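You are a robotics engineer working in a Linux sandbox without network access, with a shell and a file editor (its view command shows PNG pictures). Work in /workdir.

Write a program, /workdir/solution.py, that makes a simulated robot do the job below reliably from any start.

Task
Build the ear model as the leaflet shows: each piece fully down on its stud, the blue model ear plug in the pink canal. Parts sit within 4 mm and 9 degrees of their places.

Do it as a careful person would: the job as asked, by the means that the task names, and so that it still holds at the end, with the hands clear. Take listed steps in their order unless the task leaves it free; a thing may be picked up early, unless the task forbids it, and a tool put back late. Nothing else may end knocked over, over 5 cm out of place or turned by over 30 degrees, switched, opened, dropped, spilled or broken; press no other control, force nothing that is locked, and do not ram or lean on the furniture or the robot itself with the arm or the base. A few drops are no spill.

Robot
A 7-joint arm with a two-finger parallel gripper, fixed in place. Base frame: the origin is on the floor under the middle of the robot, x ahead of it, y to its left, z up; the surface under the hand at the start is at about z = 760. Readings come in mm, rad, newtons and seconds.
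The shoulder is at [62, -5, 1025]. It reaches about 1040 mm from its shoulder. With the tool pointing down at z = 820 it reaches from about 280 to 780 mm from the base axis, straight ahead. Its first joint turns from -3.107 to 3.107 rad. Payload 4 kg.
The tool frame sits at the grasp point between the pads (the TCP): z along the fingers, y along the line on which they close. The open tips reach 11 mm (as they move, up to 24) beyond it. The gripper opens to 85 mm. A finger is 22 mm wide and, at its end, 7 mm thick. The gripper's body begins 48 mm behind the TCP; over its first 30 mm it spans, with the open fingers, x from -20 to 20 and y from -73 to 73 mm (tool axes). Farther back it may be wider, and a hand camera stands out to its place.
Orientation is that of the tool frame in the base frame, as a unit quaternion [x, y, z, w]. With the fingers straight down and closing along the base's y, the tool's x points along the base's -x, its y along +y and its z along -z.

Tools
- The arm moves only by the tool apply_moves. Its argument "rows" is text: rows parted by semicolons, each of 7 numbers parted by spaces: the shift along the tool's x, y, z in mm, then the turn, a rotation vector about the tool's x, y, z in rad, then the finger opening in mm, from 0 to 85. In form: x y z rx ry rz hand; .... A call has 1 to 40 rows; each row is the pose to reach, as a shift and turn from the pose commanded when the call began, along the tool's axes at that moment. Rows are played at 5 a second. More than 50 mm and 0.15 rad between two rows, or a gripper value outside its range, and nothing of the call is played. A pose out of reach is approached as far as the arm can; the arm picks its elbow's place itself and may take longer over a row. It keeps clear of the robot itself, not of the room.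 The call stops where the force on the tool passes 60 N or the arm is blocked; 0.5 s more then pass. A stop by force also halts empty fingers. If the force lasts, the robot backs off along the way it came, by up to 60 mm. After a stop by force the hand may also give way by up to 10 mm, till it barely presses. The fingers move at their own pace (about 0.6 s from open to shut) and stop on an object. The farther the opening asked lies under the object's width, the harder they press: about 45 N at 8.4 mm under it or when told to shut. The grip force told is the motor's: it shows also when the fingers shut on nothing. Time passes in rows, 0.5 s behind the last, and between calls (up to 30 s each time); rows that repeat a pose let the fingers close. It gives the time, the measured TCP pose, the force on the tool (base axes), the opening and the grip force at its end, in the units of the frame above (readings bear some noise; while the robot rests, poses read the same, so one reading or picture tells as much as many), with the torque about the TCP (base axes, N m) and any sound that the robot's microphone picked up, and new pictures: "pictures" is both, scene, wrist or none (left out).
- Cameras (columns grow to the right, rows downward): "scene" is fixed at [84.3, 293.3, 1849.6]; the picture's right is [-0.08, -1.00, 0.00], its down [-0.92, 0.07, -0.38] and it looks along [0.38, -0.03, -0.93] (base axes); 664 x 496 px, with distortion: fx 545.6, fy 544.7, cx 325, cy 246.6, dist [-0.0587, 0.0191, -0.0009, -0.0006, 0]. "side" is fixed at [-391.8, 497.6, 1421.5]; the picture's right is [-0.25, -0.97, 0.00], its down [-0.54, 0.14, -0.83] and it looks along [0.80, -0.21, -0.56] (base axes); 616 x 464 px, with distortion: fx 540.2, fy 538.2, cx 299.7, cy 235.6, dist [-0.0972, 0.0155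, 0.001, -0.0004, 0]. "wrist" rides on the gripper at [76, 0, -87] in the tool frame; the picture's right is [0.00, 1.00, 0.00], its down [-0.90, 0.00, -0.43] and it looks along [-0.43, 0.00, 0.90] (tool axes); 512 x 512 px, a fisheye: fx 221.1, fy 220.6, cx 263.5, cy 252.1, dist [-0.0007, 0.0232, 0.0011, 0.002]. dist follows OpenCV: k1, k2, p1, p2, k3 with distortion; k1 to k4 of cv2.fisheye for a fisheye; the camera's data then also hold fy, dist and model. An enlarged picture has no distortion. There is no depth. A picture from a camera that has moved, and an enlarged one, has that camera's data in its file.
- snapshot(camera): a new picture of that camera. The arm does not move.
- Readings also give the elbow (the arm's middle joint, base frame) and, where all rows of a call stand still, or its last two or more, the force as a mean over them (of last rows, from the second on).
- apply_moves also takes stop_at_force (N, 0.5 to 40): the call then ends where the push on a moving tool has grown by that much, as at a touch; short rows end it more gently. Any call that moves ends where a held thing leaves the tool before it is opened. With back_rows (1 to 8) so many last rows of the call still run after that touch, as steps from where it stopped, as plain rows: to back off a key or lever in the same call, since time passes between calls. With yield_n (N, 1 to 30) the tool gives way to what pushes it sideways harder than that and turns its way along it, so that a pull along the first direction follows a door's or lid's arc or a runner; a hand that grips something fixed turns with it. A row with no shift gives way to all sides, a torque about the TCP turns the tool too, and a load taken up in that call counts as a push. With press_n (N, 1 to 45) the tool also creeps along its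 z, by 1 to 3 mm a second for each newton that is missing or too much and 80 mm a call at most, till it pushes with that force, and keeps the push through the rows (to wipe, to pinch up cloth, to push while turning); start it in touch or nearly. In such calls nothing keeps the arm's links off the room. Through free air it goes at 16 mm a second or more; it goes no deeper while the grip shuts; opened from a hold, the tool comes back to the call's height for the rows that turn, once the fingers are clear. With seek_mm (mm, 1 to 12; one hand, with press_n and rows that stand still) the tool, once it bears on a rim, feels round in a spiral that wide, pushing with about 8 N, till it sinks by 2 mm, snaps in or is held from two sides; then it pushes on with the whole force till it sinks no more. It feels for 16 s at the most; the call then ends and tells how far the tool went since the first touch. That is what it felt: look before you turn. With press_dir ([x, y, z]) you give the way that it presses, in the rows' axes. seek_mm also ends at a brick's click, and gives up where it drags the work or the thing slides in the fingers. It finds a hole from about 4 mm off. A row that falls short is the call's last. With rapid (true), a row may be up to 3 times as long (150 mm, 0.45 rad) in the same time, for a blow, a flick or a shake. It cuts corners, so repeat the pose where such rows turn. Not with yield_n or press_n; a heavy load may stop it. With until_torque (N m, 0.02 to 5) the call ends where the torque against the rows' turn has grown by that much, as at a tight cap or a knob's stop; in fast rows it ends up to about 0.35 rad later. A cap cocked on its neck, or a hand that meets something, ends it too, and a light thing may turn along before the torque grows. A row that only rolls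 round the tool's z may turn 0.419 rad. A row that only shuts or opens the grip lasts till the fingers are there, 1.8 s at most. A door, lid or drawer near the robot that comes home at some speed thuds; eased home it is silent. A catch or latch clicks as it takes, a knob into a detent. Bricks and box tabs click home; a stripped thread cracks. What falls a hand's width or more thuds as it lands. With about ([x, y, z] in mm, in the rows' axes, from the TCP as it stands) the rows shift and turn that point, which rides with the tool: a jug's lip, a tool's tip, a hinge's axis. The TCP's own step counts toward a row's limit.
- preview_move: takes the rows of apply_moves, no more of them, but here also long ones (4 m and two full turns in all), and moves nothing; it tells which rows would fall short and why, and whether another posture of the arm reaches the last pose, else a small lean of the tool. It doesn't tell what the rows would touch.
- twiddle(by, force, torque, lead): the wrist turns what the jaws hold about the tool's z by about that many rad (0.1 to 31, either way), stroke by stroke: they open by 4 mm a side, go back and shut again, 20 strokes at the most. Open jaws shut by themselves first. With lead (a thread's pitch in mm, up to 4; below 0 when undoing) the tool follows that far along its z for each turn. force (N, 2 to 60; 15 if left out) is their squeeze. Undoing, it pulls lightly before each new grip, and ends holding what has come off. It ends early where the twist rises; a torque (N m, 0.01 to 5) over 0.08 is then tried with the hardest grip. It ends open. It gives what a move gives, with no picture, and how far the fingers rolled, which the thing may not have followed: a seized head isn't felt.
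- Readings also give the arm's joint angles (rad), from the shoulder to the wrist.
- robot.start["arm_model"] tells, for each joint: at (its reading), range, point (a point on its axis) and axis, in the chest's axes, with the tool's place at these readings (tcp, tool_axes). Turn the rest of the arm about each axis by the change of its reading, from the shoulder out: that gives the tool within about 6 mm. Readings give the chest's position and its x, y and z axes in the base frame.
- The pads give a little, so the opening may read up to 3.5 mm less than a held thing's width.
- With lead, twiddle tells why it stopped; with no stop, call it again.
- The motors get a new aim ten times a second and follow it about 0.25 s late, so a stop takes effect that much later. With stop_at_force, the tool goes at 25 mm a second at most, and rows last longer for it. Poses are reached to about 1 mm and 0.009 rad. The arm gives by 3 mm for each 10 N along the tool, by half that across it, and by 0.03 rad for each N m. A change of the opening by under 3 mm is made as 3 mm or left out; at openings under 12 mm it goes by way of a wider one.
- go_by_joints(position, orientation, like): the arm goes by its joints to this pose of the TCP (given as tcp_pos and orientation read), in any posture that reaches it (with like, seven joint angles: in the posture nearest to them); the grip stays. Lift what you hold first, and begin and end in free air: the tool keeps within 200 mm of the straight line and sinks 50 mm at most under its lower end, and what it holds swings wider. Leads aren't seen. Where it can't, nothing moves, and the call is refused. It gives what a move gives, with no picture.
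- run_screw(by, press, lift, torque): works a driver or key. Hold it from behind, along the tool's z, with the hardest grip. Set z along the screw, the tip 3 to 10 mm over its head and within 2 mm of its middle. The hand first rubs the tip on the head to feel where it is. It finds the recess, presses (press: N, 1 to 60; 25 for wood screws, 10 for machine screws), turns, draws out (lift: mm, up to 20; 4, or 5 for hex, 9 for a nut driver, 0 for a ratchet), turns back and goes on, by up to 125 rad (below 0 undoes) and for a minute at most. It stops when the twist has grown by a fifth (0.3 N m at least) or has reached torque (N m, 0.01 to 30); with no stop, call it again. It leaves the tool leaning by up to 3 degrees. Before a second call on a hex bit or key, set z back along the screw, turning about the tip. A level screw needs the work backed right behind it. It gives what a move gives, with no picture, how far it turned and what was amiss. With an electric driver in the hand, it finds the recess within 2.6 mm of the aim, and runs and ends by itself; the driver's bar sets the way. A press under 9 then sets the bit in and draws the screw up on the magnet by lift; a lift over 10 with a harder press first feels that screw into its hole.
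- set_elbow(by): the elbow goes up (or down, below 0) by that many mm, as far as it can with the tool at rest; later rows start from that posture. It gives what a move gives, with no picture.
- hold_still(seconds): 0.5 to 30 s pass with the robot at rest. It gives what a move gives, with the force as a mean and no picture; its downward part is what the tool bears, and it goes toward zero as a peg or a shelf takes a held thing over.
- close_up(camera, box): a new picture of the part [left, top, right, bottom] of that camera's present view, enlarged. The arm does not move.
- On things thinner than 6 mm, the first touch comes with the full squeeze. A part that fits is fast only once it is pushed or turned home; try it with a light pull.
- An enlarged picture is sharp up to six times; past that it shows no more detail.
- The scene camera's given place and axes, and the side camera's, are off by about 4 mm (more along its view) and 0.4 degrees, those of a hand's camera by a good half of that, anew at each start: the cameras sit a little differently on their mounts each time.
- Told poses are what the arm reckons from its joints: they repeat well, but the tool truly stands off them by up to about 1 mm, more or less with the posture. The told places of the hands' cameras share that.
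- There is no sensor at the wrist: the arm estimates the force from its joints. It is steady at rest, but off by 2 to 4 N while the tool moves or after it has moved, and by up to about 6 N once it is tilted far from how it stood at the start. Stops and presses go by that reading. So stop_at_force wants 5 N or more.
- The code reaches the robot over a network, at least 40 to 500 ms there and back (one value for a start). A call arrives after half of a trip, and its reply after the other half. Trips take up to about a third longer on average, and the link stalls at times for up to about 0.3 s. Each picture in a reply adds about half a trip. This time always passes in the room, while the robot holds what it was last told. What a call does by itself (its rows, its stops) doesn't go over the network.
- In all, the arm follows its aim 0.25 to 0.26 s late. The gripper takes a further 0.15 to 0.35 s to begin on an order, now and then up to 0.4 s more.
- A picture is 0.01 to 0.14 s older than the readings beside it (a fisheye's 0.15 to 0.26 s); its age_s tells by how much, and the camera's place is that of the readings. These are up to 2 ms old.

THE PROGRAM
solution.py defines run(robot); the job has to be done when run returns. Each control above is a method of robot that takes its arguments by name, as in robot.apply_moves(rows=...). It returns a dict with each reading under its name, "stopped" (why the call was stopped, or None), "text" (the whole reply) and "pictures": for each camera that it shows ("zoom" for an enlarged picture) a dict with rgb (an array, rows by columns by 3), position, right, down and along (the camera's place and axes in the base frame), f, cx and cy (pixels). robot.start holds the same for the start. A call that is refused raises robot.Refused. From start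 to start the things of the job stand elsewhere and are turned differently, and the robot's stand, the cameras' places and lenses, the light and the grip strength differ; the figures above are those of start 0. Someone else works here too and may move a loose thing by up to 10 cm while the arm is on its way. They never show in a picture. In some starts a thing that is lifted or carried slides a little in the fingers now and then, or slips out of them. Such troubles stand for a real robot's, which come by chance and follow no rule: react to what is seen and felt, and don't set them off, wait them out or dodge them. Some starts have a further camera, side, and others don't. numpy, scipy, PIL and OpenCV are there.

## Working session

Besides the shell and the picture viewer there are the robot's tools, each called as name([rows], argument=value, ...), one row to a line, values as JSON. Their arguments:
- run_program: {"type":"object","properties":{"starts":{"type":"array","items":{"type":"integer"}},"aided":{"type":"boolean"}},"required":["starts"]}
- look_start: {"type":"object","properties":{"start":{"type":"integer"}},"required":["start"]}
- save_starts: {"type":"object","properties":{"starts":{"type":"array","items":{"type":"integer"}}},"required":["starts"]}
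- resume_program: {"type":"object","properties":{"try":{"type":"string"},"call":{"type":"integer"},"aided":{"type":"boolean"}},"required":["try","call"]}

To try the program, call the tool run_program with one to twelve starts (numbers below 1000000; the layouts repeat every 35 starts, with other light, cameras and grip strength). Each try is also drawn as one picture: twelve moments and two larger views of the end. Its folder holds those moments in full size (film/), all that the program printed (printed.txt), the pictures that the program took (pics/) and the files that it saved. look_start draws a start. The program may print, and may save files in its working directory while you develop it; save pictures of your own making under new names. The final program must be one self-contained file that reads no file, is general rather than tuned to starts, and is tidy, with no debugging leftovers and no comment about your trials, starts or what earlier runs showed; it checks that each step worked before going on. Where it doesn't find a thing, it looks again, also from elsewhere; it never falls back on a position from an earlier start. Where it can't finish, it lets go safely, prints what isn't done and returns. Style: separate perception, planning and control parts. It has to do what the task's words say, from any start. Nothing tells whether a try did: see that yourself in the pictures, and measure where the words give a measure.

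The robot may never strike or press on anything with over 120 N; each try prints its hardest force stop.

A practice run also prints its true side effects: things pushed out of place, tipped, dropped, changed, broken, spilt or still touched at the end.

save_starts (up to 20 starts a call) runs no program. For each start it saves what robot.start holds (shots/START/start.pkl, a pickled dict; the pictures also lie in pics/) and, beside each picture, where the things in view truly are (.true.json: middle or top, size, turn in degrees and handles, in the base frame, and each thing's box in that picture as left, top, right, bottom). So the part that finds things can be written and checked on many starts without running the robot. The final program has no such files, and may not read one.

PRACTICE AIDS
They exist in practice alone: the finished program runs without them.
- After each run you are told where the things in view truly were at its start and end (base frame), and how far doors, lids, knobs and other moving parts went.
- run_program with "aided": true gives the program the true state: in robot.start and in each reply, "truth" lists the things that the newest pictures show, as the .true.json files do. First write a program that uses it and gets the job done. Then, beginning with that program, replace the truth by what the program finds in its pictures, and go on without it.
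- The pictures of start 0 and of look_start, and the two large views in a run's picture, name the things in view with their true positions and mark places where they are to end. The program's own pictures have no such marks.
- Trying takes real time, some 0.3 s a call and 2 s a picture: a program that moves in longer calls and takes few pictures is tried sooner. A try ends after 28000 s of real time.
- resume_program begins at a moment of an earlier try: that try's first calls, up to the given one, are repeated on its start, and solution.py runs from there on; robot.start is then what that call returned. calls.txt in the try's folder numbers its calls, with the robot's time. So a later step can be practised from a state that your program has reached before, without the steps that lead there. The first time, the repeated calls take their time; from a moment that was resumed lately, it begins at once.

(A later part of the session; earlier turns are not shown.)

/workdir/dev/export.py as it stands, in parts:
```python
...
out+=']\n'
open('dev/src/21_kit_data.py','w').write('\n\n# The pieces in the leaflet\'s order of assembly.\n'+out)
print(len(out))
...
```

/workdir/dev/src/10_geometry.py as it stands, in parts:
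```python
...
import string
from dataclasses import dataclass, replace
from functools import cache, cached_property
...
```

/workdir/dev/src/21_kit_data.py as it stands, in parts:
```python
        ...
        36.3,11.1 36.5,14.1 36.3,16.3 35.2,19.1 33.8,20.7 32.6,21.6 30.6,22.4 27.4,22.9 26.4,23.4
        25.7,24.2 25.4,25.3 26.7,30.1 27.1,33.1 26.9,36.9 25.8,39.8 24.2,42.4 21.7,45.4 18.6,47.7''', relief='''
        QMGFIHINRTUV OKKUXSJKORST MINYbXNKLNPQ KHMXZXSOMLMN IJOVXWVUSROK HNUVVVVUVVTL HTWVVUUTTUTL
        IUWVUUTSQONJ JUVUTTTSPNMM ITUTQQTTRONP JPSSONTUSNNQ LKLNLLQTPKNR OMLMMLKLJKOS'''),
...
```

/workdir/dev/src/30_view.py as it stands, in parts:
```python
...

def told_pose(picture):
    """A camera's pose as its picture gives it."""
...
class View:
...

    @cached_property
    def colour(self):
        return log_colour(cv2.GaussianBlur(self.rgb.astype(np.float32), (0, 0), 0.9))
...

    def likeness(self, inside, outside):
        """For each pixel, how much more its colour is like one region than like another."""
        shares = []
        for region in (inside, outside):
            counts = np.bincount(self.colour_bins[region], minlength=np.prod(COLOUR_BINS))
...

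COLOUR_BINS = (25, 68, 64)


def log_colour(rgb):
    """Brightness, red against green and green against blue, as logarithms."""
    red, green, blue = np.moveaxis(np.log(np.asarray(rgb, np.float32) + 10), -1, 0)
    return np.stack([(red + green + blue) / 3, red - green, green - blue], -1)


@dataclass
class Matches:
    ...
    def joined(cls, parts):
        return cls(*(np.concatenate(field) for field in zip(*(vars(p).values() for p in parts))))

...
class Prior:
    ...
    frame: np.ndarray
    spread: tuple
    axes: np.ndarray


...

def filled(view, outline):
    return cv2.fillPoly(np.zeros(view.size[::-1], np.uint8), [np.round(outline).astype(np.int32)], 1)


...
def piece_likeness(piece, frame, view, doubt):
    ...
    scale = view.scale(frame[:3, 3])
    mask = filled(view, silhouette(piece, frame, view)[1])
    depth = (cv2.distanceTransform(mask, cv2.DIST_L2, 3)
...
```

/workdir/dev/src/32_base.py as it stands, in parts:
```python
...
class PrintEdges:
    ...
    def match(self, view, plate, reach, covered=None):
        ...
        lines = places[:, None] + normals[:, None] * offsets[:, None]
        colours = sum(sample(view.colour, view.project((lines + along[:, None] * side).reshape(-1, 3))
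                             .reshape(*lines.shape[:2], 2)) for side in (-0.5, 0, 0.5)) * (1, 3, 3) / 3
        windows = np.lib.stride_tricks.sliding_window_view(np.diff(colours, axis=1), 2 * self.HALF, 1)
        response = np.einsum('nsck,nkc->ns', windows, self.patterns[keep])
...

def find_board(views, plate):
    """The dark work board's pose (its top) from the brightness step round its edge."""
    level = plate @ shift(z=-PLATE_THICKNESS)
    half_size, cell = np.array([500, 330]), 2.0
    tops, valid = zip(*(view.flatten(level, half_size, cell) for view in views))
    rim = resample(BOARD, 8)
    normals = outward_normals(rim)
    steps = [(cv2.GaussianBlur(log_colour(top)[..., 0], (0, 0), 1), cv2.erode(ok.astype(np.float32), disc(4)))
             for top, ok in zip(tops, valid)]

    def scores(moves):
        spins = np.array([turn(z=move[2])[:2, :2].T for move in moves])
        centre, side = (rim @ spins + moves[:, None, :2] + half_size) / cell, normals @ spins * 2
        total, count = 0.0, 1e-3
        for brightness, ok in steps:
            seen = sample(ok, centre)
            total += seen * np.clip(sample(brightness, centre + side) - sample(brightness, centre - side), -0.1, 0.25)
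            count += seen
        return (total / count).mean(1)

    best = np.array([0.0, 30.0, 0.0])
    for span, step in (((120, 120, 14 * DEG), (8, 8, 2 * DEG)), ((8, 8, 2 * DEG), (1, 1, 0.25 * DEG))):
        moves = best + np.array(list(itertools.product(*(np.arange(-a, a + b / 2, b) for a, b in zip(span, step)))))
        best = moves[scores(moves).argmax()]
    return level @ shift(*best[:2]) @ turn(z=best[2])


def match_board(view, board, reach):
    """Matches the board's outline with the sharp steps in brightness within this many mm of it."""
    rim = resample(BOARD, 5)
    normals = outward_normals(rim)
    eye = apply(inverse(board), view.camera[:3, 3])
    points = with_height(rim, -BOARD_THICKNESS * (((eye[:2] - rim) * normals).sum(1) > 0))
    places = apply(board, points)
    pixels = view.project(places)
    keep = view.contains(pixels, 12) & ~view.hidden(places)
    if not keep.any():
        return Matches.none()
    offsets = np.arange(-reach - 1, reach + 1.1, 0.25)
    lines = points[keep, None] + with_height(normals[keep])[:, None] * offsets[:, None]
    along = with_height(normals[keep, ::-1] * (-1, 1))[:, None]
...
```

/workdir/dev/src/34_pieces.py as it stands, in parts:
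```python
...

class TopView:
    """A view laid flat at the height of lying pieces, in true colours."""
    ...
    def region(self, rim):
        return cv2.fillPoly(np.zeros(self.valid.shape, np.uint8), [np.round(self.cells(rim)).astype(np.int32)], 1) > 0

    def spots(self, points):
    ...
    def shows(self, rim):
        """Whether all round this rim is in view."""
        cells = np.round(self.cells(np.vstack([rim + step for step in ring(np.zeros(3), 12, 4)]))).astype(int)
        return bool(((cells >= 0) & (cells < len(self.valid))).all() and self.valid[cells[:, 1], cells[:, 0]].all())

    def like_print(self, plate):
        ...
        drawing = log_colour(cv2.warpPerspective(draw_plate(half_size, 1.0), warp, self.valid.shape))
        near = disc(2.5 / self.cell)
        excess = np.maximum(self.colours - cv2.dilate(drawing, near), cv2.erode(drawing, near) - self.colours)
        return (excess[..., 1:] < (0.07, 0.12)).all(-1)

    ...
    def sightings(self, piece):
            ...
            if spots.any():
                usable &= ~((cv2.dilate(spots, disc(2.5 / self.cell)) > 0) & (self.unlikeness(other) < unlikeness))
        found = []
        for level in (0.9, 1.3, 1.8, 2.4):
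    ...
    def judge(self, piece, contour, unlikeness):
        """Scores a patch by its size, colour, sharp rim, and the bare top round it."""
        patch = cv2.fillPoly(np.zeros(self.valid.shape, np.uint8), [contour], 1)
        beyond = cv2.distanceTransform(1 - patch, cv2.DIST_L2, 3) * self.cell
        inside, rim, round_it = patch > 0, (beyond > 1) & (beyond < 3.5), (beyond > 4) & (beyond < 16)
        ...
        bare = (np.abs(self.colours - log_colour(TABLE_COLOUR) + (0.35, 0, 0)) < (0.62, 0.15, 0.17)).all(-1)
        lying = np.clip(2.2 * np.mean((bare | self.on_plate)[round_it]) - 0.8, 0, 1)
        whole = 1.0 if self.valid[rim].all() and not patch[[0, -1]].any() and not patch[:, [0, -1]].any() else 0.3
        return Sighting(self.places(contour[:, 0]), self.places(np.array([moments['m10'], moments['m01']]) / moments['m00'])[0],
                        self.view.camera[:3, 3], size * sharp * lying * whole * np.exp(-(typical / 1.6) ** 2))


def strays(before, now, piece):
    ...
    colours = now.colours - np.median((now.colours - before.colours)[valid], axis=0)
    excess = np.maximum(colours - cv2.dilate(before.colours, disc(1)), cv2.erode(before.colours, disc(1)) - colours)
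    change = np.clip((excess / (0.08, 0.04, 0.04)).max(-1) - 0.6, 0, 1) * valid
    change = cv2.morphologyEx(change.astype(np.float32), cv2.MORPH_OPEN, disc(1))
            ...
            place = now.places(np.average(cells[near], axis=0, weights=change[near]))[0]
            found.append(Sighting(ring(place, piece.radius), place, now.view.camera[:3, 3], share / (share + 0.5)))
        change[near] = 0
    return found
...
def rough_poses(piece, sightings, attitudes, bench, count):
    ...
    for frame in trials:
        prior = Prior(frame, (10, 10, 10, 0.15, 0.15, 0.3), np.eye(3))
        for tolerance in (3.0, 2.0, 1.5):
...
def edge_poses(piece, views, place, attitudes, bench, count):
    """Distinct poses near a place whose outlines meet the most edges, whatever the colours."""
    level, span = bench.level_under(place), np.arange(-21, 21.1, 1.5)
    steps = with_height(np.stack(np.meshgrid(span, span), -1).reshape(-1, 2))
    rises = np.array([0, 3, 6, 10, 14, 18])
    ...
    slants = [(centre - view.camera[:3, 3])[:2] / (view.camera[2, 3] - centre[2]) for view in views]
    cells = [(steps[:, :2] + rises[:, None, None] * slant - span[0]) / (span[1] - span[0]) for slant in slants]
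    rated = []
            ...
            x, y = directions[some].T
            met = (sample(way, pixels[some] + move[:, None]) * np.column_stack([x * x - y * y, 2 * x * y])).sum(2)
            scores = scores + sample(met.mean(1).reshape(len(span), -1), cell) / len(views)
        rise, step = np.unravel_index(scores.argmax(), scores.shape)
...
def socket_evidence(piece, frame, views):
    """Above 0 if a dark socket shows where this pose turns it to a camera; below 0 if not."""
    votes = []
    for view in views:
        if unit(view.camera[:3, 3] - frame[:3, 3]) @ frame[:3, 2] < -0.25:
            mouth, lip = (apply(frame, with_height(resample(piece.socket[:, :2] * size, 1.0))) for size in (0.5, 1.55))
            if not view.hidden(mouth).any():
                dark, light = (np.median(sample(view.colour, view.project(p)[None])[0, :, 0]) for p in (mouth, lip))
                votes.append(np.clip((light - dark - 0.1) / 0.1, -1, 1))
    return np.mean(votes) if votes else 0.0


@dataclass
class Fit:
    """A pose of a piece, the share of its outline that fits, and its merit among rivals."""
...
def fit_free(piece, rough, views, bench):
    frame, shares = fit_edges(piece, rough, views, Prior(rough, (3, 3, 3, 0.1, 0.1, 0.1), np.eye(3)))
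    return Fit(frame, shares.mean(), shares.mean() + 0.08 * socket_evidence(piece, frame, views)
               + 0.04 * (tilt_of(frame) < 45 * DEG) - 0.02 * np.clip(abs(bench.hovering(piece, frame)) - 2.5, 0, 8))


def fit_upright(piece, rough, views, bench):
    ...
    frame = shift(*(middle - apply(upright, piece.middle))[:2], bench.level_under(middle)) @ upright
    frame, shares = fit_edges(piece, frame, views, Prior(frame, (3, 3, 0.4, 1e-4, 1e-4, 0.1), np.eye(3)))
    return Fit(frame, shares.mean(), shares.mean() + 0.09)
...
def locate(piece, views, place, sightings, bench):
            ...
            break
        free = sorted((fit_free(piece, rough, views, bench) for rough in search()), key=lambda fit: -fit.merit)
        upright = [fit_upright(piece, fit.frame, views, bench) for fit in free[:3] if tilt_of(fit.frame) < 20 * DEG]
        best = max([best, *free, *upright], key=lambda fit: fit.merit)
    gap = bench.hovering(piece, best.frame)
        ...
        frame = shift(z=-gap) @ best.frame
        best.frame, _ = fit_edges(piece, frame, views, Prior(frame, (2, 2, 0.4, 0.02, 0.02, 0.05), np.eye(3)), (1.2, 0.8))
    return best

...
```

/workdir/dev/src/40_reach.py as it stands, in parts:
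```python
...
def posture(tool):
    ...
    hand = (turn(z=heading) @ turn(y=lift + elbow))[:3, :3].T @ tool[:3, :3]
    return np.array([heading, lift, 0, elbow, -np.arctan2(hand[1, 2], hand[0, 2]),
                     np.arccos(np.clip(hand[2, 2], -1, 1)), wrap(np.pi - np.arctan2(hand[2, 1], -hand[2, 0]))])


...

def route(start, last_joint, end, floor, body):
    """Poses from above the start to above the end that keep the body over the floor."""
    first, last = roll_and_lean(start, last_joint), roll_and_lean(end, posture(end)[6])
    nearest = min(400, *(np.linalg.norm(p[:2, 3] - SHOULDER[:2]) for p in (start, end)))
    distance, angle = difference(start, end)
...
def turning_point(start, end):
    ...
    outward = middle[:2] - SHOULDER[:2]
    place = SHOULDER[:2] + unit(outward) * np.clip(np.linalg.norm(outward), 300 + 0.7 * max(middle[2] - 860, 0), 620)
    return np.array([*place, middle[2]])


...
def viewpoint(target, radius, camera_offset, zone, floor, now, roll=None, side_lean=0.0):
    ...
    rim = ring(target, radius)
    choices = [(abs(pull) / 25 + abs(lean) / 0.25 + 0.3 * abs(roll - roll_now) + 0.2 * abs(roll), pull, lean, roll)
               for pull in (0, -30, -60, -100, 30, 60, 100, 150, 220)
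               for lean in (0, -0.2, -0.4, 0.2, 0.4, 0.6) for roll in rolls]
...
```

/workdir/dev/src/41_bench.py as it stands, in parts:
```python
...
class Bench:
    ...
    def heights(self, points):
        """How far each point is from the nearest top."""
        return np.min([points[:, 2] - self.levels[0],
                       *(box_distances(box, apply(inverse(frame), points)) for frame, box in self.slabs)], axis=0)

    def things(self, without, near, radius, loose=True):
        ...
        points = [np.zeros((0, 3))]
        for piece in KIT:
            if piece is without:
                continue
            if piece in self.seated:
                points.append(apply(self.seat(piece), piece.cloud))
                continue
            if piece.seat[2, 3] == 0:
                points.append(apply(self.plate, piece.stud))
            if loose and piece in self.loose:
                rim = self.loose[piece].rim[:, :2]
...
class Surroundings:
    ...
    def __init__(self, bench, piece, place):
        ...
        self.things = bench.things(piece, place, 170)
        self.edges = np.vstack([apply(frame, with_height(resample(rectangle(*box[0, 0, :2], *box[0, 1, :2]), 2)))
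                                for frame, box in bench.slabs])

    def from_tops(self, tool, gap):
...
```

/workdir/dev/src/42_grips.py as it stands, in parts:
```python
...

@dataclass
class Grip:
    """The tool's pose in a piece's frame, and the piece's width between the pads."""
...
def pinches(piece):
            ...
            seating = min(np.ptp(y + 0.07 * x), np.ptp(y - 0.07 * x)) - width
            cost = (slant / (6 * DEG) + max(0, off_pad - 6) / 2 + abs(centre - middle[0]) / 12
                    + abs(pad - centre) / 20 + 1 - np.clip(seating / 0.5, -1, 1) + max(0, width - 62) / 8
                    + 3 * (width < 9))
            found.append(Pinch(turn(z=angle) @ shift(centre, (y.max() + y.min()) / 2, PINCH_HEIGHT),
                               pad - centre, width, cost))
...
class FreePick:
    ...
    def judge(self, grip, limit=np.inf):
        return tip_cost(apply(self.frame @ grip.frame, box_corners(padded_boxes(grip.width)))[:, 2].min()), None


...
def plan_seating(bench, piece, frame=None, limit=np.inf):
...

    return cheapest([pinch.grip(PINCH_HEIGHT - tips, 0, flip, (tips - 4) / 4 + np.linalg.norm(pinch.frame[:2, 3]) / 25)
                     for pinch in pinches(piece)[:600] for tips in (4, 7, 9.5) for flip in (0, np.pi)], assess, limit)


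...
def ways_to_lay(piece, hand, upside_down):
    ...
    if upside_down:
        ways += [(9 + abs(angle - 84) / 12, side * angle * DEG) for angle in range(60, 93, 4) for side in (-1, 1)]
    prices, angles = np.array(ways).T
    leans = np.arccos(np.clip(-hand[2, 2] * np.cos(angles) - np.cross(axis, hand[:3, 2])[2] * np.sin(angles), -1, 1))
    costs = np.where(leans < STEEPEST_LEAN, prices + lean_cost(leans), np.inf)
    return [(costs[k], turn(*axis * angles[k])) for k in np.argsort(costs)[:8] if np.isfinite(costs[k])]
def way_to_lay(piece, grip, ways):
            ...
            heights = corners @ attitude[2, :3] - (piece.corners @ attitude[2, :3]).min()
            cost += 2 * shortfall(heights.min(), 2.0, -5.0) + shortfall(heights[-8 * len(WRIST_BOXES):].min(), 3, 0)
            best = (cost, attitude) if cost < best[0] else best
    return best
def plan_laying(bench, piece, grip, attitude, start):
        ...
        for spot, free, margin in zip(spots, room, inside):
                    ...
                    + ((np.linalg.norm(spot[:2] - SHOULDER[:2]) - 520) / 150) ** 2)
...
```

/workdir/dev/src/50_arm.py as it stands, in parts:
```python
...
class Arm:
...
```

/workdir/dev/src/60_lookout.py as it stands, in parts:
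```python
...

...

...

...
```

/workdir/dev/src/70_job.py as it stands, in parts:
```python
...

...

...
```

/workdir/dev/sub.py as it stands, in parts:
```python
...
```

```bash
cd /workdir; cp -r dev/src dev/src_before_tidy; cat runs/01[6-9]*/dbg.txt runs/02*/dbg.txt | grep " hand " | awk -F'[][]' '{split($4,d,","); split($6,r,","); m=sqrt(d[1]^2+d[2]^2+d[3]^2); a=sqrt(r[1]^2+r[2]^2+r[3]^2); if (m>1.2||a>2.6) print}' | cut -c1-100 | head -20
python - <<'EOF'
import sys; sys.path.insert(0,'/workdir/dev')
from sub import sub
sub('21_kit_data.py',"""24.2,42.4 21.7,45.4 18.6,47.7''', relief""","""24.2,42.4 21.7,45.4
        18.6,47.7''', relief""")
# ---- base
s=open('/workdir/dev/src/32_base.py').read()
a=s.index('def find_board')
s=s[:a]+'''def find_board(views, plate):
    """The dark work board's pose (its top) from the brightness step round its edge."""
    level = plate @ shift(z=-PLATE_THICKNESS)
    half_size, cell = np.array([500, 330]), 2.0
    rim = resample(BOARD, 8)
    normals = outward_normals(rim)
    maps = [(cv2.GaussianBlur(log_colour(top)[..., 0], (0, 0), 1),
             cv2.erode(valid.astype(np.float32), disc(4)))
            for top, valid in (view.flatten(level, half_size, cell) for view in views)]

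    def scores(moves):
        spins = np.array([turn(z=move[2])[:2, :2].T for move in moves])
        centre, side = (rim @ spins + moves[:, None, :2] + half_size) / cell, normals @ spins * 2
        total, count = 0.0, 1e-3
        for brightness, valid in maps:
            seen = sample(valid, centre)
            rise = sample(brightness, centre + side) - sample(brightness, centre - side)
            total += seen * np.clip(rise, -0.1, 0.25)
            count += seen
        return (total / count).mean(1)

    best = np.array([0.0, 30.0, 0.0])
    for spans, steps in (((120, 120, 14 * DEG), (8, 8, 2 * DEG)), ((8, 8, 2 * DEG), (1, 1, 0.25 * DEG))):
        axes = [np.arange(-span, span + step / 2, step) for span, step in zip(spans, steps)]
        moves = best + np.array(list(itertools.product(*axes)))
        best = moves[scores(moves).argmax()]
    return level @ shift(*best[:2]) @ turn(z=best[2])


def match_board(view, board, reach):
    """Matches the board's outline with the sharp steps in brightness within this many mm of it."""
    rim, eye = resample(BOARD, 5), view.camera[:3, 3]
    normals = outward_normals(rim)
    facing = ((apply(inverse(board), eye)[:2] - rim) * normals).sum(1) > 0
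    points = with_height(rim, -BOARD_THICKNESS * facing)
    places = apply(board, points)
    keep = view.contains(view.project(places), 12) & ~view.hidden(places)
    if not keep.any():
        return Matches.none()
    places, normals = places[keep], with_height(normals[keep]) @ board[:3, :3].T
    along = np.cross(board[:3, 2], normals)
    offsets = np.arange(-reach - 1, reach + 1.1, 0.25)
    lines = places[:, None] + normals[:, None] * offsets[:, None]
    brightness = np.mean([view.colours_at(lines + along[:, None] * side)[..., 0]
                          for side in (-2, -1, 0, 1, 2)], axis=0)
    found, rise, _ = peaks(brightness[:, 6:] - brightness[:, :-6], offsets[3:-3])
    planes = unit(np.cross(places + normals * found[:, None] - eye, along))
    return Matches(points[keep], planes, planes @ eye, np.clip(rise / 0.15 - 0.3, 0, 1) * (rise < 0.7))


def refit_board(views, board, reaches=(10, 5, 3)):
    prior = Prior(board, (reaches[0], reaches[0], 0.01, 1e-5, 1e-5, reaches[0] / 600), board[:3, :3])
    for reach in reaches:
        matches = Matches.joined([match_board(view, board, reach) for view in views])
        board = solve_pose(board, matches, 0.4 * reach, prior)
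    return board
'''
open('/workdir/dev/src/32_base.py','w').write(s)
sub('32_base.py','''        colours = sum(sample(view.colour, view.project((lines + along[:, None] * side).reshape(-1, 3))
                             .reshape(*lines.shape[:2], 2)) for side in (-0.5, 0, 0.5)) * (1, 3, 3) / 3
''','''        colours = np.mean([view.colours_at(lines + along[:, None] * side)
                           for side in (-0.5, 0, 0.5)], axis=0) * (1, 3, 3)
''')
sub('30_view.py','''    @cached_property
    def colour_bins(self):''','''    def colours_at(self, points):
        """The colours seen at a 2-D array of points."""
        return sample(self.colour, self.project(points.reshape(-1, 3)).reshape(*points.shape[:2], 2))

    @cached_property
    def colour_bins(self):''')
sub('30_view.py','''    def likeness(self, inside, outside):''','''    def likeness(self, inner, outer):''')
sub('30_view.py','''        for region in (inside, outside):''','''        for region in (inner, outer):''')
sub('30_view.py','''

COLOUR_BINS = (25, 68, 64)


def log_colour(rgb):
    """Brightness, red against green and green against blue, as logarithms."""
    red, green, blue = np.moveaxis(np.log(np.asarray(rgb, np.float32) + 10), -1, 0)
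    return np.stack([(red + green + blue) / 3, red - green, green - blue], -1)
''','')
sub('30_view.py','''def told_pose(picture):''','''COLOUR_BINS = (25, 68, 64)


def log_colour(rgb):
    """Brightness, red against green and green against blue, as logarithms."""
    red, green, blue = np.moveaxis(np.log(np.asarray(rgb, np.float32) + 10), -1, 0)
    return np.stack([(red + green + blue) / 3, red - green, green - blue], -1)


def told_pose(picture):''')
sub('30_view.py','''    spread: tuple
    axes: np.ndarray
''','''    spread: tuple
    axes: np.ndarray = field(default_factory=lambda: np.eye(3))
''')
sub('30_view.py','''        return cls(*(np.concatenate(field) for field in zip(*(vars(p).values() for p in parts))))''','''        return cls(*map(np.concatenate, zip(*(vars(part).values() for part in parts))))''')
sub('10_geometry.py','from dataclasses import dataclass, replace','from dataclasses import dataclass, field, replace')
# ---- pieces
sub('34_pieces.py','''class TopView:''','''def beyond_neighbours(colours, expected, near):
    """How far each colour lies outside the range of the expected ones round its place."""
    return np.maximum(colours - cv2.dilate(expected, near), cv2.erode(expected, near) - colours)


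class TopView:''')
sub('34_pieces.py','''        return cv2.fillPoly(np.zeros(self.valid.shape, np.uint8), [np.round(self.cells(rim)).astype(np.int32)], 1) > 0
''','''        return filled(self.valid.shape, self.cells(rim)) > 0
''')
sub('30_view.py','''def filled(view, outline):
    return cv2.fillPoly(np.zeros(view.size[::-1], np.uint8), [np.round(outline).astype(np.int32)], 1)
''','''def filled(shape, outline):
    return cv2.fillPoly(np.zeros(shape, np.uint8), [np.round(outline).astype(np.int32)], 1)
''')
sub('30_view.py','mask = filled(view, silhouette','mask = filled(view.size[::-1], silhouette')
sub('34_pieces.py','''        cells = np.round(self.cells(np.vstack([rim + step for step in ring(np.zeros(3), 12, 4)]))).astype(int)
        return bool(((cells >= 0) & (cells < len(self.valid))).all() and self.valid[cells[:, 1], cells[:, 0]].all())
''','''        round_it = np.vstack([rim + step for step in ring(np.zeros(3), 12, 4)])
        cells = np.round(self.cells(round_it)).astype(int)
        within = ((cells >= 0) & (cells < len(self.valid))).all()
        return within and self.valid[cells[:, 1], cells[:, 0]].all()
''')
sub('34_pieces.py','''        near = disc(2.5 / self.cell)
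        excess = np.maximum(self.colours - cv2.dilate(drawing, near), cv2.erode(drawing, near) - self.colours)
''','''        excess = beyond_neighbours(self.colours, drawing, disc(2.5 / self.cell))
''')
sub('34_pieces.py','''                usable &= ~((cv2.dilate(spots, disc(2.5 / self.cell)) > 0) & (self.unlikeness(other) < unlikeness))
''','''                near = cv2.dilate(spots, disc(2.5 / self.cell)) > 0
                usable &= ~(near & (self.unlikeness(other) < unlikeness))
''')
sub('34_pieces.py','''        patch = cv2.fillPoly(np.zeros(self.valid.shape, np.uint8), [contour], 1)
''','''        patch = filled(self.valid.shape, contour)
''')
sub('34_pieces.py','''        whole = 1.0 if self.valid[rim].all() and not patch[[0, -1]].any() and not patch[:, [0, -1]].any() else 0.3
        return Sighting(self.places(contour[:, 0]), self.places(np.array([moments['m10'], moments['m01']]) / moments['m00'])[0],
                        self.view.camera[:3, 3], size * sharp * lying * whole * np.exp(-(typical / 1.6) ** 2))
''','''        cut_off = patch[[0, -1]].any() or patch[:, [0, -1]].any() or not self.valid[rim].all()
        score = size * sharp * on_a_top * (0.3 if cut_off else 1.0) * np.exp(-(typical / 1.6) ** 2)
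        centre = np.array([moments['m10'], moments['m01']]) / moments['m00']
        return Sighting(self.places(contour[:, 0]), self.places(centre)[0], self.view.camera[:3, 3], score)
''')
sub('34_pieces.py','        lying = np.clip(2.2','        on_a_top = np.clip(2.2')
sub('34_pieces.py','''    excess = np.maximum(colours - cv2.dilate(before.colours, disc(1)), cv2.erode(before.colours, disc(1)) - colours)
''','''    excess = beyond_neighbours(colours, before.colours, disc(1))
''')
sub('34_pieces.py','''            found.append(Sighting(ring(place, piece.radius), place, now.view.camera[:3, 3], share / (share + 0.5)))
''','''            eye = now.view.camera[:3, 3]
            found.append(Sighting(ring(place, piece.radius), place, eye, share / (share + 0.5)))
''')
sub('34_pieces.py','''    level, span = bench.level_under(place), np.arange(-21, 21.1, 1.5)
''','''    level, pitch = bench.level_under(place), 1.5
    span = pitch * np.arange(-14, 15)
''')
sub('34_pieces.py','''(steps[:, :2] + rises[:, None, None] * slant - span[0]) / (span[1] - span[0]) for slant''','''(steps[:, :2] + rises[:, None, None] * slant - span[0]) / pitch for slant''')
sub('34_pieces.py','''            met = (sample(way, pixels[some] + move[:, None]) * np.column_stack([x * x - y * y, 2 * x * y])).sum(2)
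''','''            wanted = np.column_stack([x * x - y * y, 2 * x * y])
            met = (sample(way, pixels[some] + move[:, None]) * wanted).sum(2)
''')
sub('34_pieces.py','''    votes = []
    for view in views:
        if unit(view.camera[:3, 3] - frame[:3, 3]) @ frame[:3, 2] < -0.25:
            mouth, lip = (apply(frame, with_height(resample(piece.socket[:, :2] * size, 1.0))) for size in (0.5, 1.55))
            if not view.hidden(mouth).any():
                dark, light = (np.median(sample(view.colour, view.project(p)[None])[0, :, 0]) for p in (mouth, lip))
                votes.append(np.clip((light - dark - 0.1) / 0.1, -1, 1))
''','''    mouth, lip = (apply(frame, with_height(resample(piece.socket[:, :2] * size, 1.0)))
                  for size in (0.5, 1.55))
    votes = []
    for view in views:
        facing = unit(view.camera[:3, 3] - frame[:3, 3]) @ frame[:3, 2] < -0.25
        if facing and not view.hidden(mouth).any():
            dark, light = (np.median(view.colours_at(points[None])[..., 0]) for points in (mouth, lip))
            votes.append(np.clip((light - dark - 0.1) / 0.1, -1, 1))
''')
sub('34_pieces.py','''    frame, shares = fit_edges(piece, rough, views, Prior(rough, (3, 3, 3, 0.1, 0.1, 0.1), np.eye(3)))
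    return Fit(frame, shares.mean(), shares.mean() + 0.08 * socket_evidence(piece, frame, views)
               + 0.04 * (tilt_of(frame) < 45 * DEG) - 0.02 * np.clip(abs(bench.hovering(piece, frame)) - 2.5, 0, 8))
''','''    """Fits a piece in any attitude; poses that nothing bears have less merit."""
    frame, shares = fit_edges(piece, rough, views, Prior(rough, (3, 3, 3, 0.1, 0.1, 0.1)))
    merit = (shares.mean() + 0.08 * socket_evidence(piece, frame, views) + 0.04 * (tilt_of(frame) < 45 * DEG)
             - 0.02 * np.clip(abs(bench.hovering(piece, frame)) - 2.5, 0, 8))
    return Fit(frame, shares.mean(), merit)
''')
sub('34_pieces.py','Prior(frame, (3, 3, 0.4, 1e-4, 1e-4, 0.1), np.eye(3))','Prior(frame, (3, 3, 0.4, 1e-4, 1e-4, 0.1))')
sub('34_pieces.py','Prior(frame, (10, 10, 10, 0.15, 0.15, 0.3), np.eye(3))','Prior(frame, (10, 10, 10, 0.15, 0.15, 0.3))')
sub('34_pieces.py','''        free = sorted((fit_free(piece, rough, views, bench) for rough in search()), key=lambda fit: -fit.merit)
        upright = [fit_upright(piece, fit.frame, views, bench) for fit in free[:3] if tilt_of(fit.frame) < 20 * DEG]
''','''        free = [fit_free(piece, rough, views, bench) for rough in search()]
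        free.sort(key=lambda fit: -fit.merit)
        upright = [fit_upright(piece, fit.frame, views, bench)
                   for fit in free[:3] if tilt_of(fit.frame) < 20 * DEG]
''')
sub('34_pieces.py','''        best.frame, _ = fit_edges(piece, frame, views, Prior(frame, (2, 2, 0.4, 0.02, 0.02, 0.05), np.eye(3)), (1.2, 0.8))
''','''        resting = Prior(frame, (2, 2, 0.4, 0.02, 0.02, 0.05))
        best.frame, _ = fit_edges(piece, frame, views, resting, (1.2, 0.8))
''')
# ---- reach
sub('40_reach.py','''    return np.array([heading, lift, 0, elbow, -np.arctan2(hand[1, 2], hand[0, 2]),
                     np.arccos(np.clip(hand[2, 2], -1, 1)), wrap(np.pi - np.arctan2(hand[2, 1], -hand[2, 0]))])
''','''    swivel, roll = -np.arctan2(hand[1, 2], hand[0, 2]), wrap(np.pi - np.arctan2(hand[2, 1], -hand[2, 0]))
    return np.array([heading, lift, 0, elbow, swivel, np.arccos(np.clip(hand[2, 2], -1, 1)), roll])
''')
sub('40_reach.py','''    place = SHOULDER[:2] + unit(outward) * np.clip(np.linalg.norm(outward), 300 + 0.7 * max(middle[2] - 860, 0), 620)
    return np.array([*place, middle[2]])
''','''    distance = np.clip(np.linalg.norm(outward), 300 + 0.7 * max(middle[2] - 860, 0), 620)
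    return np.array([*SHOULDER[:2] + unit(outward) * distance, middle[2]])
''')
sub('40_reach.py','''    choices = [(abs(pull) / 25 + abs(lean) / 0.25 + 0.3 * abs(roll - roll_now) + 0.2 * abs(roll), pull, lean, roll)
''','''    choices = [(abs(pull) / 25 + 4 * abs(lean) + 0.3 * abs(roll - roll_now) + 0.2 * abs(roll),
                pull, lean, roll)
''')
# ---- bench
sub('41_bench.py','''        return np.min([points[:, 2] - self.levels[0],
                       *(box_distances(box, apply(inverse(frame), points)) for frame, box in self.slabs)], axis=0)
''','''        from_slabs = [box_distances(box, apply(inverse(frame), points)) for frame, box in self.slabs]
        return np.min([points[:, 2] - self.levels[0], *from_slabs], axis=0)
''')
sub('41_bench.py','''        self.edges = np.vstack([apply(frame, with_height(resample(rectangle(*box[0, 0, :2], *box[0, 1, :2]), 2)))
                                for frame, box in bench.slabs])
''','''        self.edges = np.vstack([apply(frame, with_height(resample(outline, 2)))
                                for frame, outline in ((bench.board, BOARD), (bench.plate, PLATE))])
''')
# ---- grips
sub('42_grips.py','''        return tip_cost(apply(self.frame @ grip.frame, box_corners(padded_boxes(grip.width)))[:, 2].min()), None
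''','''        """The cost of taking the piece with this grip; it is quick to tell whatever the limit."""
        corners = apply(self.frame @ grip.frame, box_corners(padded_boxes(grip.width)))
        return tip_cost(self.heights(corners).min()), None
''')
sub('42_grips.py','''    return cheapest([pinch.grip(PINCH_HEIGHT - tips, 0, flip, (tips - 4) / 4 + np.linalg.norm(pinch.frame[:2, 3]) / 25)
                     for pinch in pinches(piece)[:600] for tips in (4, 7, 9.5) for flip in (0, np.pi)], assess, limit)
''','''    grips = [pinch.grip(PINCH_HEIGHT - tips, flip=flip,
                        cost=(tips - 4) / 4 + np.linalg.norm(pinch.frame[:2, 3]) / 25)
             for pinch in pinches(piece)[:600] for tips in (4, 7, 9.5) for flip in (0, np.pi)]
    return cheapest(grips, assess, limit)
''')
sub('42_grips.py','''        ways += [(9 + abs(angle - 84) / 12, side * angle * DEG) for angle in range(60, 93, 4) for side in (-1, 1)]
''','''        ways += [(9 + abs(angle - 84) / 12, side * angle * DEG)
                 for angle in range(60, 93, 4) for side in (-1, 1)]
''')
sub('42_grips.py','''    leans = np.arccos(np.clip(-hand[2, 2] * np.cos(angles) - np.cross(axis, hand[:3, 2])[2] * np.sin(angles), -1, 1))
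''','''    downward = -hand[2, 2] * np.cos(angles) - np.cross(axis, hand[:3, 2])[2] * np.sin(angles)
    leans = np.arccos(np.clip(downward, -1, 1))
''')
sub('42_grips.py','''            cost += 2 * shortfall(heights.min(), 2.0, -5.0) + shortfall(heights[-8 * len(WRIST_BOXES):].min(), 3, 0)
''','''            of_wrist = heights[-8 * len(WRIST_BOXES):]
            cost += 2 * shortfall(heights.min(), 2.0, -5.0) + shortfall(of_wrist.min(), 3, 0)
''')
sub('42_grips.py','''            cost = (shortfall(free, 36, 6) + shortfall(margin, 22, 6) + np.linalg.norm(spot - start[:3, 3]) / 500
''','''            cost = (shortfall(free, 36, 6) + shortfall(margin, 22, 6)
                    + np.linalg.norm(spot - start[:3, 3]) / 500
''')
sub('42_grips.py','''            cost = (slant / (6 * DEG) + max(0, off_pad - 6) / 2 + abs(centre - middle[0]) / 12
                    + abs(pad - centre) / 20 + 1 - np.clip(seating / 0.5, -1, 1) + max(0, width - 62) / 8
                    + 3 * (width < 9))
''','''            cost = (slant / (6 * DEG) + max(0, off_pad - 6) / 2 + abs(centre - middle[0]) / 12
                    + abs(pad - centre) / 20 + 1 - np.clip(seating / 0.5, -1, 1)
                    + max(0, width - 62) / 8 + 3 * (width < 9))
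''')
# ---- arm
sub('50_arm.py','''        if posture(goal) is None:
            raise Trouble('a place is out of reach')
        roll_now, roll = roll_and_lean(self.tool, self.joints[6])[0], roll_and_lean(goal, posture(goal)[6])[0]
''','''        roll_now, roll = roll_and_lean(self.tool, self.joints[6])[0], roll_and_lean(goal, joints_for(goal)[6])[0]
'''.replace("roll_now, roll = roll_and_lean(self.tool, self.joints[6])[0], roll_and_lean(goal, joints_for(goal)[6])[0]","roll_now = roll_and_lean(self.tool, self.joints[6])[0]\n        roll = roll_and_lean(goal, joints_for(goal)[6])[0]"))
sub('50_arm.py','''        poses = route(self.tool, self.joints[6], goal, floor, self.body)
''','''        poses = route(self.tool, goal, (self.joints[6], joints_for(goal)[6]), floor, self.body)
''')
sub('40_reach.py','''def route(start, last_joint, end, floor, body):
    """Poses from above the start to above the end that keep the body over the floor."""
    first, last = roll_and_lean(start, last_joint), roll_and_lean(end, posture(end)[6])
''','''def route(start, end, last_joints, floor, body):
    """Poses from above the start to above the end that keep the body over the floor."""
    first, last = map(roll_and_lean, (start, end), last_joints)
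''')
sub('50_arm.py','''@dataclass
class Load:''','''def joints_for(tool):
    joints = posture(tool)
    if joints is None:
        raise Trouble('a place is out of reach')
    return joints


@dataclass
class Load:''')
# ---- lookout
sub('60_lookout.py','''    NEAR_PLACES = [(-350, -60), (-350, 130), (-115, 120), (115, 120), (350, 130), (350, -60), (115, -90), (-115, -90)]
    FAR_PLACES = [(-440, -130), (-470, 50), (-400, 230), (-200, 250), (0, 250), (200, 250), (400, 230), (470, 50),
                  (440, -130), (230, -80), (230, 70), (0, 50), (-230, 70), (-230, -80), (0, -130)]
''','''    NEAR_PLACES = [(-350, -60), (-350, 130), (-115, 120), (115, 120), (350, 130), (350, -60),
                   (115, -90), (-115, -90)]
    FAR_PLACES = [(-440, -130), (-470, 50), (-400, 230), (-200, 250), (0, 250), (200, 250), (400, 230),
                  (470, 50), (440, -130), (230, -80), (230, 70), (0, 50), (-230, 70), (-230, -80), (0, -130)]
    # Views for measuring the plate: place along it, share of the hand's roll, and its lean.
    PLATE_VIEWS = [(-70, 1, 0), (70, 1, 0.45), (-50, 0, 0.45), (50, 0, -0.45), (-70, -1, -0.45), (70, -1, 0)]
''')
sub('60_lookout.py','''        tool = viewpoint(target, radius, np.asarray(offset, float), zone, self.bench.floor, self.arm.tool, **choices)
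''','''        tool = viewpoint(target, radius, offset, zone, self.bench.floor, self.arm.tool, **choices)
''')
sub('60_lookout.py','''            score, plate = max((find_plate(arm.snapshot(camera), self.bench.plate, 500) for camera in arm.cameras),
                               key=lambda found: found[0])
''','''            found = [find_plate(arm.snapshot(camera), self.bench.plate, 500) for camera in arm.cameras]
            score, plate = max(found, key=lambda entry: entry[0])
''')
sub('60_lookout.py','''in ((-70, 1, 0), (70, 1, 0.45), (-50, 0, 0.45), (50, 0, -0.45), (-70, -1, -0.45), (70, -1, 0)):''','in self.PLATE_VIEWS:')
sub('60_lookout.py','''            views.append(self.view(target, 80, 190 * back, zone=bench.zone(), roll=roll * share, side_lean=lean))
''','''            views.append(self.view(target, 80, 190 * back, 22, bench.zone(), roll=roll * share, side_lean=lean))
'''.replace("views.append(self.view(target, 80, 190 * back, 22, bench.zone(), roll=roll * share, side_lean=lean))","views.append(self.view(target, 80, 190 * back, zone=bench.zone(),\n                                   roll=roll * share, side_lean=lean))"))
sub('60_lookout.py','''        for piece in KIT:
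            if piece not in self.bench.seated:
                known, found = self.bench.loose.get(piece), self.discounted(piece, top.sightings(piece))
                if known and top.shows(known.rim):
                    near = [s for s in found if np.linalg.norm((s.place - known.place)[:2]) < 15]
                    known = self.bench.loose[piece] = near[0] if near else replace(known, score=0.1 * known.score)
                if found and found[0].score > min(known.score if known else 0, 0.6):
                    self.bench.loose[piece] = found[0]
''','''        loose = self.bench.loose
        for piece in self.bench.missing:
            known, found = loose.get(piece), self.discounted(piece, top.sightings(piece))
            if known and top.shows(known.rim):
                near = [s for s in found if np.linalg.norm((s.place - known.place)[:2]) < 15]
                known = loose[piece] = near[0] if near else replace(known, score=0.1 * known.score)
            if found and found[0].score > min(known.score if known else 0, 0.6):
                loose[piece] = found[0]
''')
sub('60_lookout.py','''        tops = [self.top_view(view, centre, 190, 1.0) for view in (self.model_view, self.look(ring(centre, 180)))]
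        return self.discounted(piece, strays(*tops, piece))
''','''        views = (self.model_view, self.look(ring(centre, 180)))
        before, now = (self.top_view(view, centre, 190, 1.0) for view in views)
        return self.discounted(piece, strays(before, now, piece))
''')
sub('60_lookout.py','''        offsets = [apply(turn(z=inward + way), (aside, 0, 165)) for way, aside in ((0, 0), (1.1, 85), (-1.1, 85))]
        return [self.view(place, piece.radius + 8, offset) for offset in offsets]
''','''        return [self.view(place, piece.radius + 8, apply(turn(z=inward + way), (aside, 0, 165)))
                for way, aside in ((0, 0), (1.1, 85), (-1.1, 85))]
''')
sub('60_lookout.py','Prior(frame, (2, 2, 0.3, 1e-3, 1e-3, 0.05), np.eye(3))','Prior(frame, (2, 2, 0.3, 1e-3, 1e-3, 0.05))')
sub('60_lookout.py','Prior(seat, (2, 2, 3, 0.05, 0.05, 0.05), np.eye(3))','Prior(seat, (2, 2, 3, 0.05, 0.05, 0.05))')
sub('60_lookout.py','''        return any(self.is_seated(piece, [self.view(place, piece.radius + 4, way * side + 165 * UP, 14) for way in (1, -1)])
                   for side in (aside, np.cross(UP, aside)))
''','''        for side in (aside, np.cross(UP, aside)):
            views = [self.view(place, piece.radius + 4, way * side + 165 * UP, 14) for way in (1, -1)]
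            if self.is_seated(piece, views):
                return True
        return False
''')
# ---- job
sub('70_job.py','''    def measure_load(self, least):
        """Updates the load's pose from a picture if that is clear; below the least it is amiss."""
        held, share = self.lookout.in_hand()
        if share < least:
            raise Trouble('it does not sit in the fingers as it should')
        if share > 0.7 or least > 0.35:
            self.arm.load.held = held
''','''    def measure_load(self, least, trusted):
        """Checks the load by the share of its outline that fits; a trusted fit gives its pose."""
        held, share = self.lookout.in_hand()
        if share < least:
            raise Trouble('it does not sit in the fingers as it should')
        if share >= trusted:
            self.arm.load.held = held
''')
sub('70_job.py','''        self.measure_load(0.4)
''','''        self.measure_load(least=0.4, trusted=0.4)
''')
sub('70_job.py','''        for _ in range(3):
            self.measure_load(0.3)
''','''        for trusted in (0.7, 0.7, 0.3):
            self.measure_load(least=0.3, trusted=trusted)
''')
EOF
python dev/build.py; awk 'length>110 {print FILENAME":"FNR": "$0}' dev/src/*.py
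cat > dev/t_reg.py <<'EOF'
import sys,glob,importlib.util,pickle,time,numpy as np
def load(name,d):
    open(f'/workdir/tmp/{name}.py','w').write(''.join(open(f).read() for f in sorted(glob.glob(d+'/*.py'))))
    sys.path.insert(0,'/workdir/tmp'); return importlib.import_module(name)
out=[]
for S in (load('s_old','/workdir/dev/src_before_tidy'),load('s_new','/workdir/dev/src')):
    PK={p.name:p for p in S.KIT}; R=[]
    def VV(d):
        v=S.View(d['picture'],d['camera'],d['tool'],d['gap']); v.screens=d.get('screens',[]); return v
    L=pickle.load(open('/workdir/runs/021_start130/log.pkl','rb'))
    locs=[e for e in L if e['tag']=='locate']
    for e in locs[::5]:
        p=PK[e['piece']]; B=S.Bench(e['plate']); B.board=e['board']; B.seated=[PK[n] for n in e['seated']]; views=[VV(d) for d in e['views']]; Sg=[]
        for v in views: Sg+=[s for s in S.TopView(v,e['cast'],B,e['place'],p.radius+35,.6).sightings(p) if np.linalg.norm((s.place-e['place'])[:2])<25][:1]
        f=S.locate(p,views,e['place'],Sg,B); R+=[f.frame,f.merit,[s.score for s in Sg],S.refit_board(views,B.board,(3,2)),S.find_board(views,B.plate)]
        pl=S.plan_seating(B,p); R+=[pl.cost,pl.grip.frame]
        R+=[S.viewpoint(e['place'],50,np.array([0,0,165.]),B.zone(),B.floor,views[0].tool)]
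    e=locs[-2]; p=PK[e['piece']]; B=S.Bench(e['plate']); B.board=e['board']; pl=S.plan_moving(B,p,e['fit'],False); R+=[pl.cost,pl.goal]
    E=S.PrintEdges(); e=[e for e in L if e['tag']=='plate'][3]; R+=list(S.refit_plate(E,VV(e['views'][0]),e['start'],e['covered']))
    out.append(R)
print(len(out[0]),[ (i,float(np.abs(np.array(a)-np.array(b)).max())) for i,(a,b) in enumerate(zip(*out)) if np.size(a) and np.abs(np.array(a)-np.array(b)).max()>1e-4])
EOF
OMP_NUM_THREADS=1 python dev/t_reg.py
```

```text
   . #127 L12 hand [0.91] d[1.4, -0.0, 0.1] r[-0.2, -0.9, -1.6] 
   . #270 L32 hand [0.9] d[1.1, 0.4, 0.2] r[0.0, -0.8, -3.1] 
   . #566 L78 hand [0.87] d[0.3, -0.0, 0.1] r[0.0, -0.2, -2.7] 
   . #437 L56 hand [0.97] d[-0.5, -0.1, 0.3] r[0.1, -1.4, -9.4] 
   . #227 L23 hand [0.89] d[1.5, -0.1, 0.8] r[-0.0, 0.7, 0.8] 
   . #434 L53 hand [0.97] d[-0.1, 0.1, 0.4] r[0.1, -1.1, -10.2] 
   . #156 L17 hand [0.92] d[0.9, 0.8, 0.2] r[0.1, -0.3, 0.1] 
   . #240 L29 hand [0.91] d[0.8, 0.2, 0.1] r[-0.0, -0.1, 10.1] 
   . #230 L27 hand [0.91] d[1.0, 0.6, 0.1] r[0.1, -0.2, -3.2] 
   . #557 L73 hand [0.63] d[-1.5, 0.5, -0.1] r[0.1, 0.3, -2.6] 
   . #66 L4 hand [0.89] d[2.1, 0.1, 0.1] r[-0.0, -0.2, -0.2] 
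   . #285 L35 hand [0.62] d[1.7, 0.0, 0.3] r[0.1, -0.4, -2.6] 
   . #296 L37 hand [0.63] d[1.6, -0.0, 0.3] r[0.0, -0.6, -2.3] 
   . #277 L32 hand [0.93] d[0.6, 0.3, 0.2] r[0.0, -0.4, -4.0] 
   . #216 L23 hand [0.88] d[-3.7, 0.1, 0.2] r[-0.5, -0.0, -0.4] 
   . #227 L25 hand [0.84] d[-2.4, 0.5, 0.4] r[-0.3, 1.5, -1.8] 
   . #376 L44 hand [0.93] d[0.6, 0.5, 0.2] r[0.0, -0.1, -3.0] 
   . #293 L31 hand [0.93] d[0.7, 0.4, 0.2] r[-0.0, -0.3, -3.6] 
2531 lines
60 []
```

```bash
cd /workdir; rm -rf dev/src_before_tidy; python dev/build.py; grep -n -i -E "debug|truth|open\(|pickle|start ?[0-9]|trial|TODO" solution.py | head
```

```text
2531 lines
1111:    trials = []
1118:        trials += [shift(*places[k]) @ turns[k] for k in dips[np.argsort(errors[dips])[:4]]]
1120:    for frame in trials:
```

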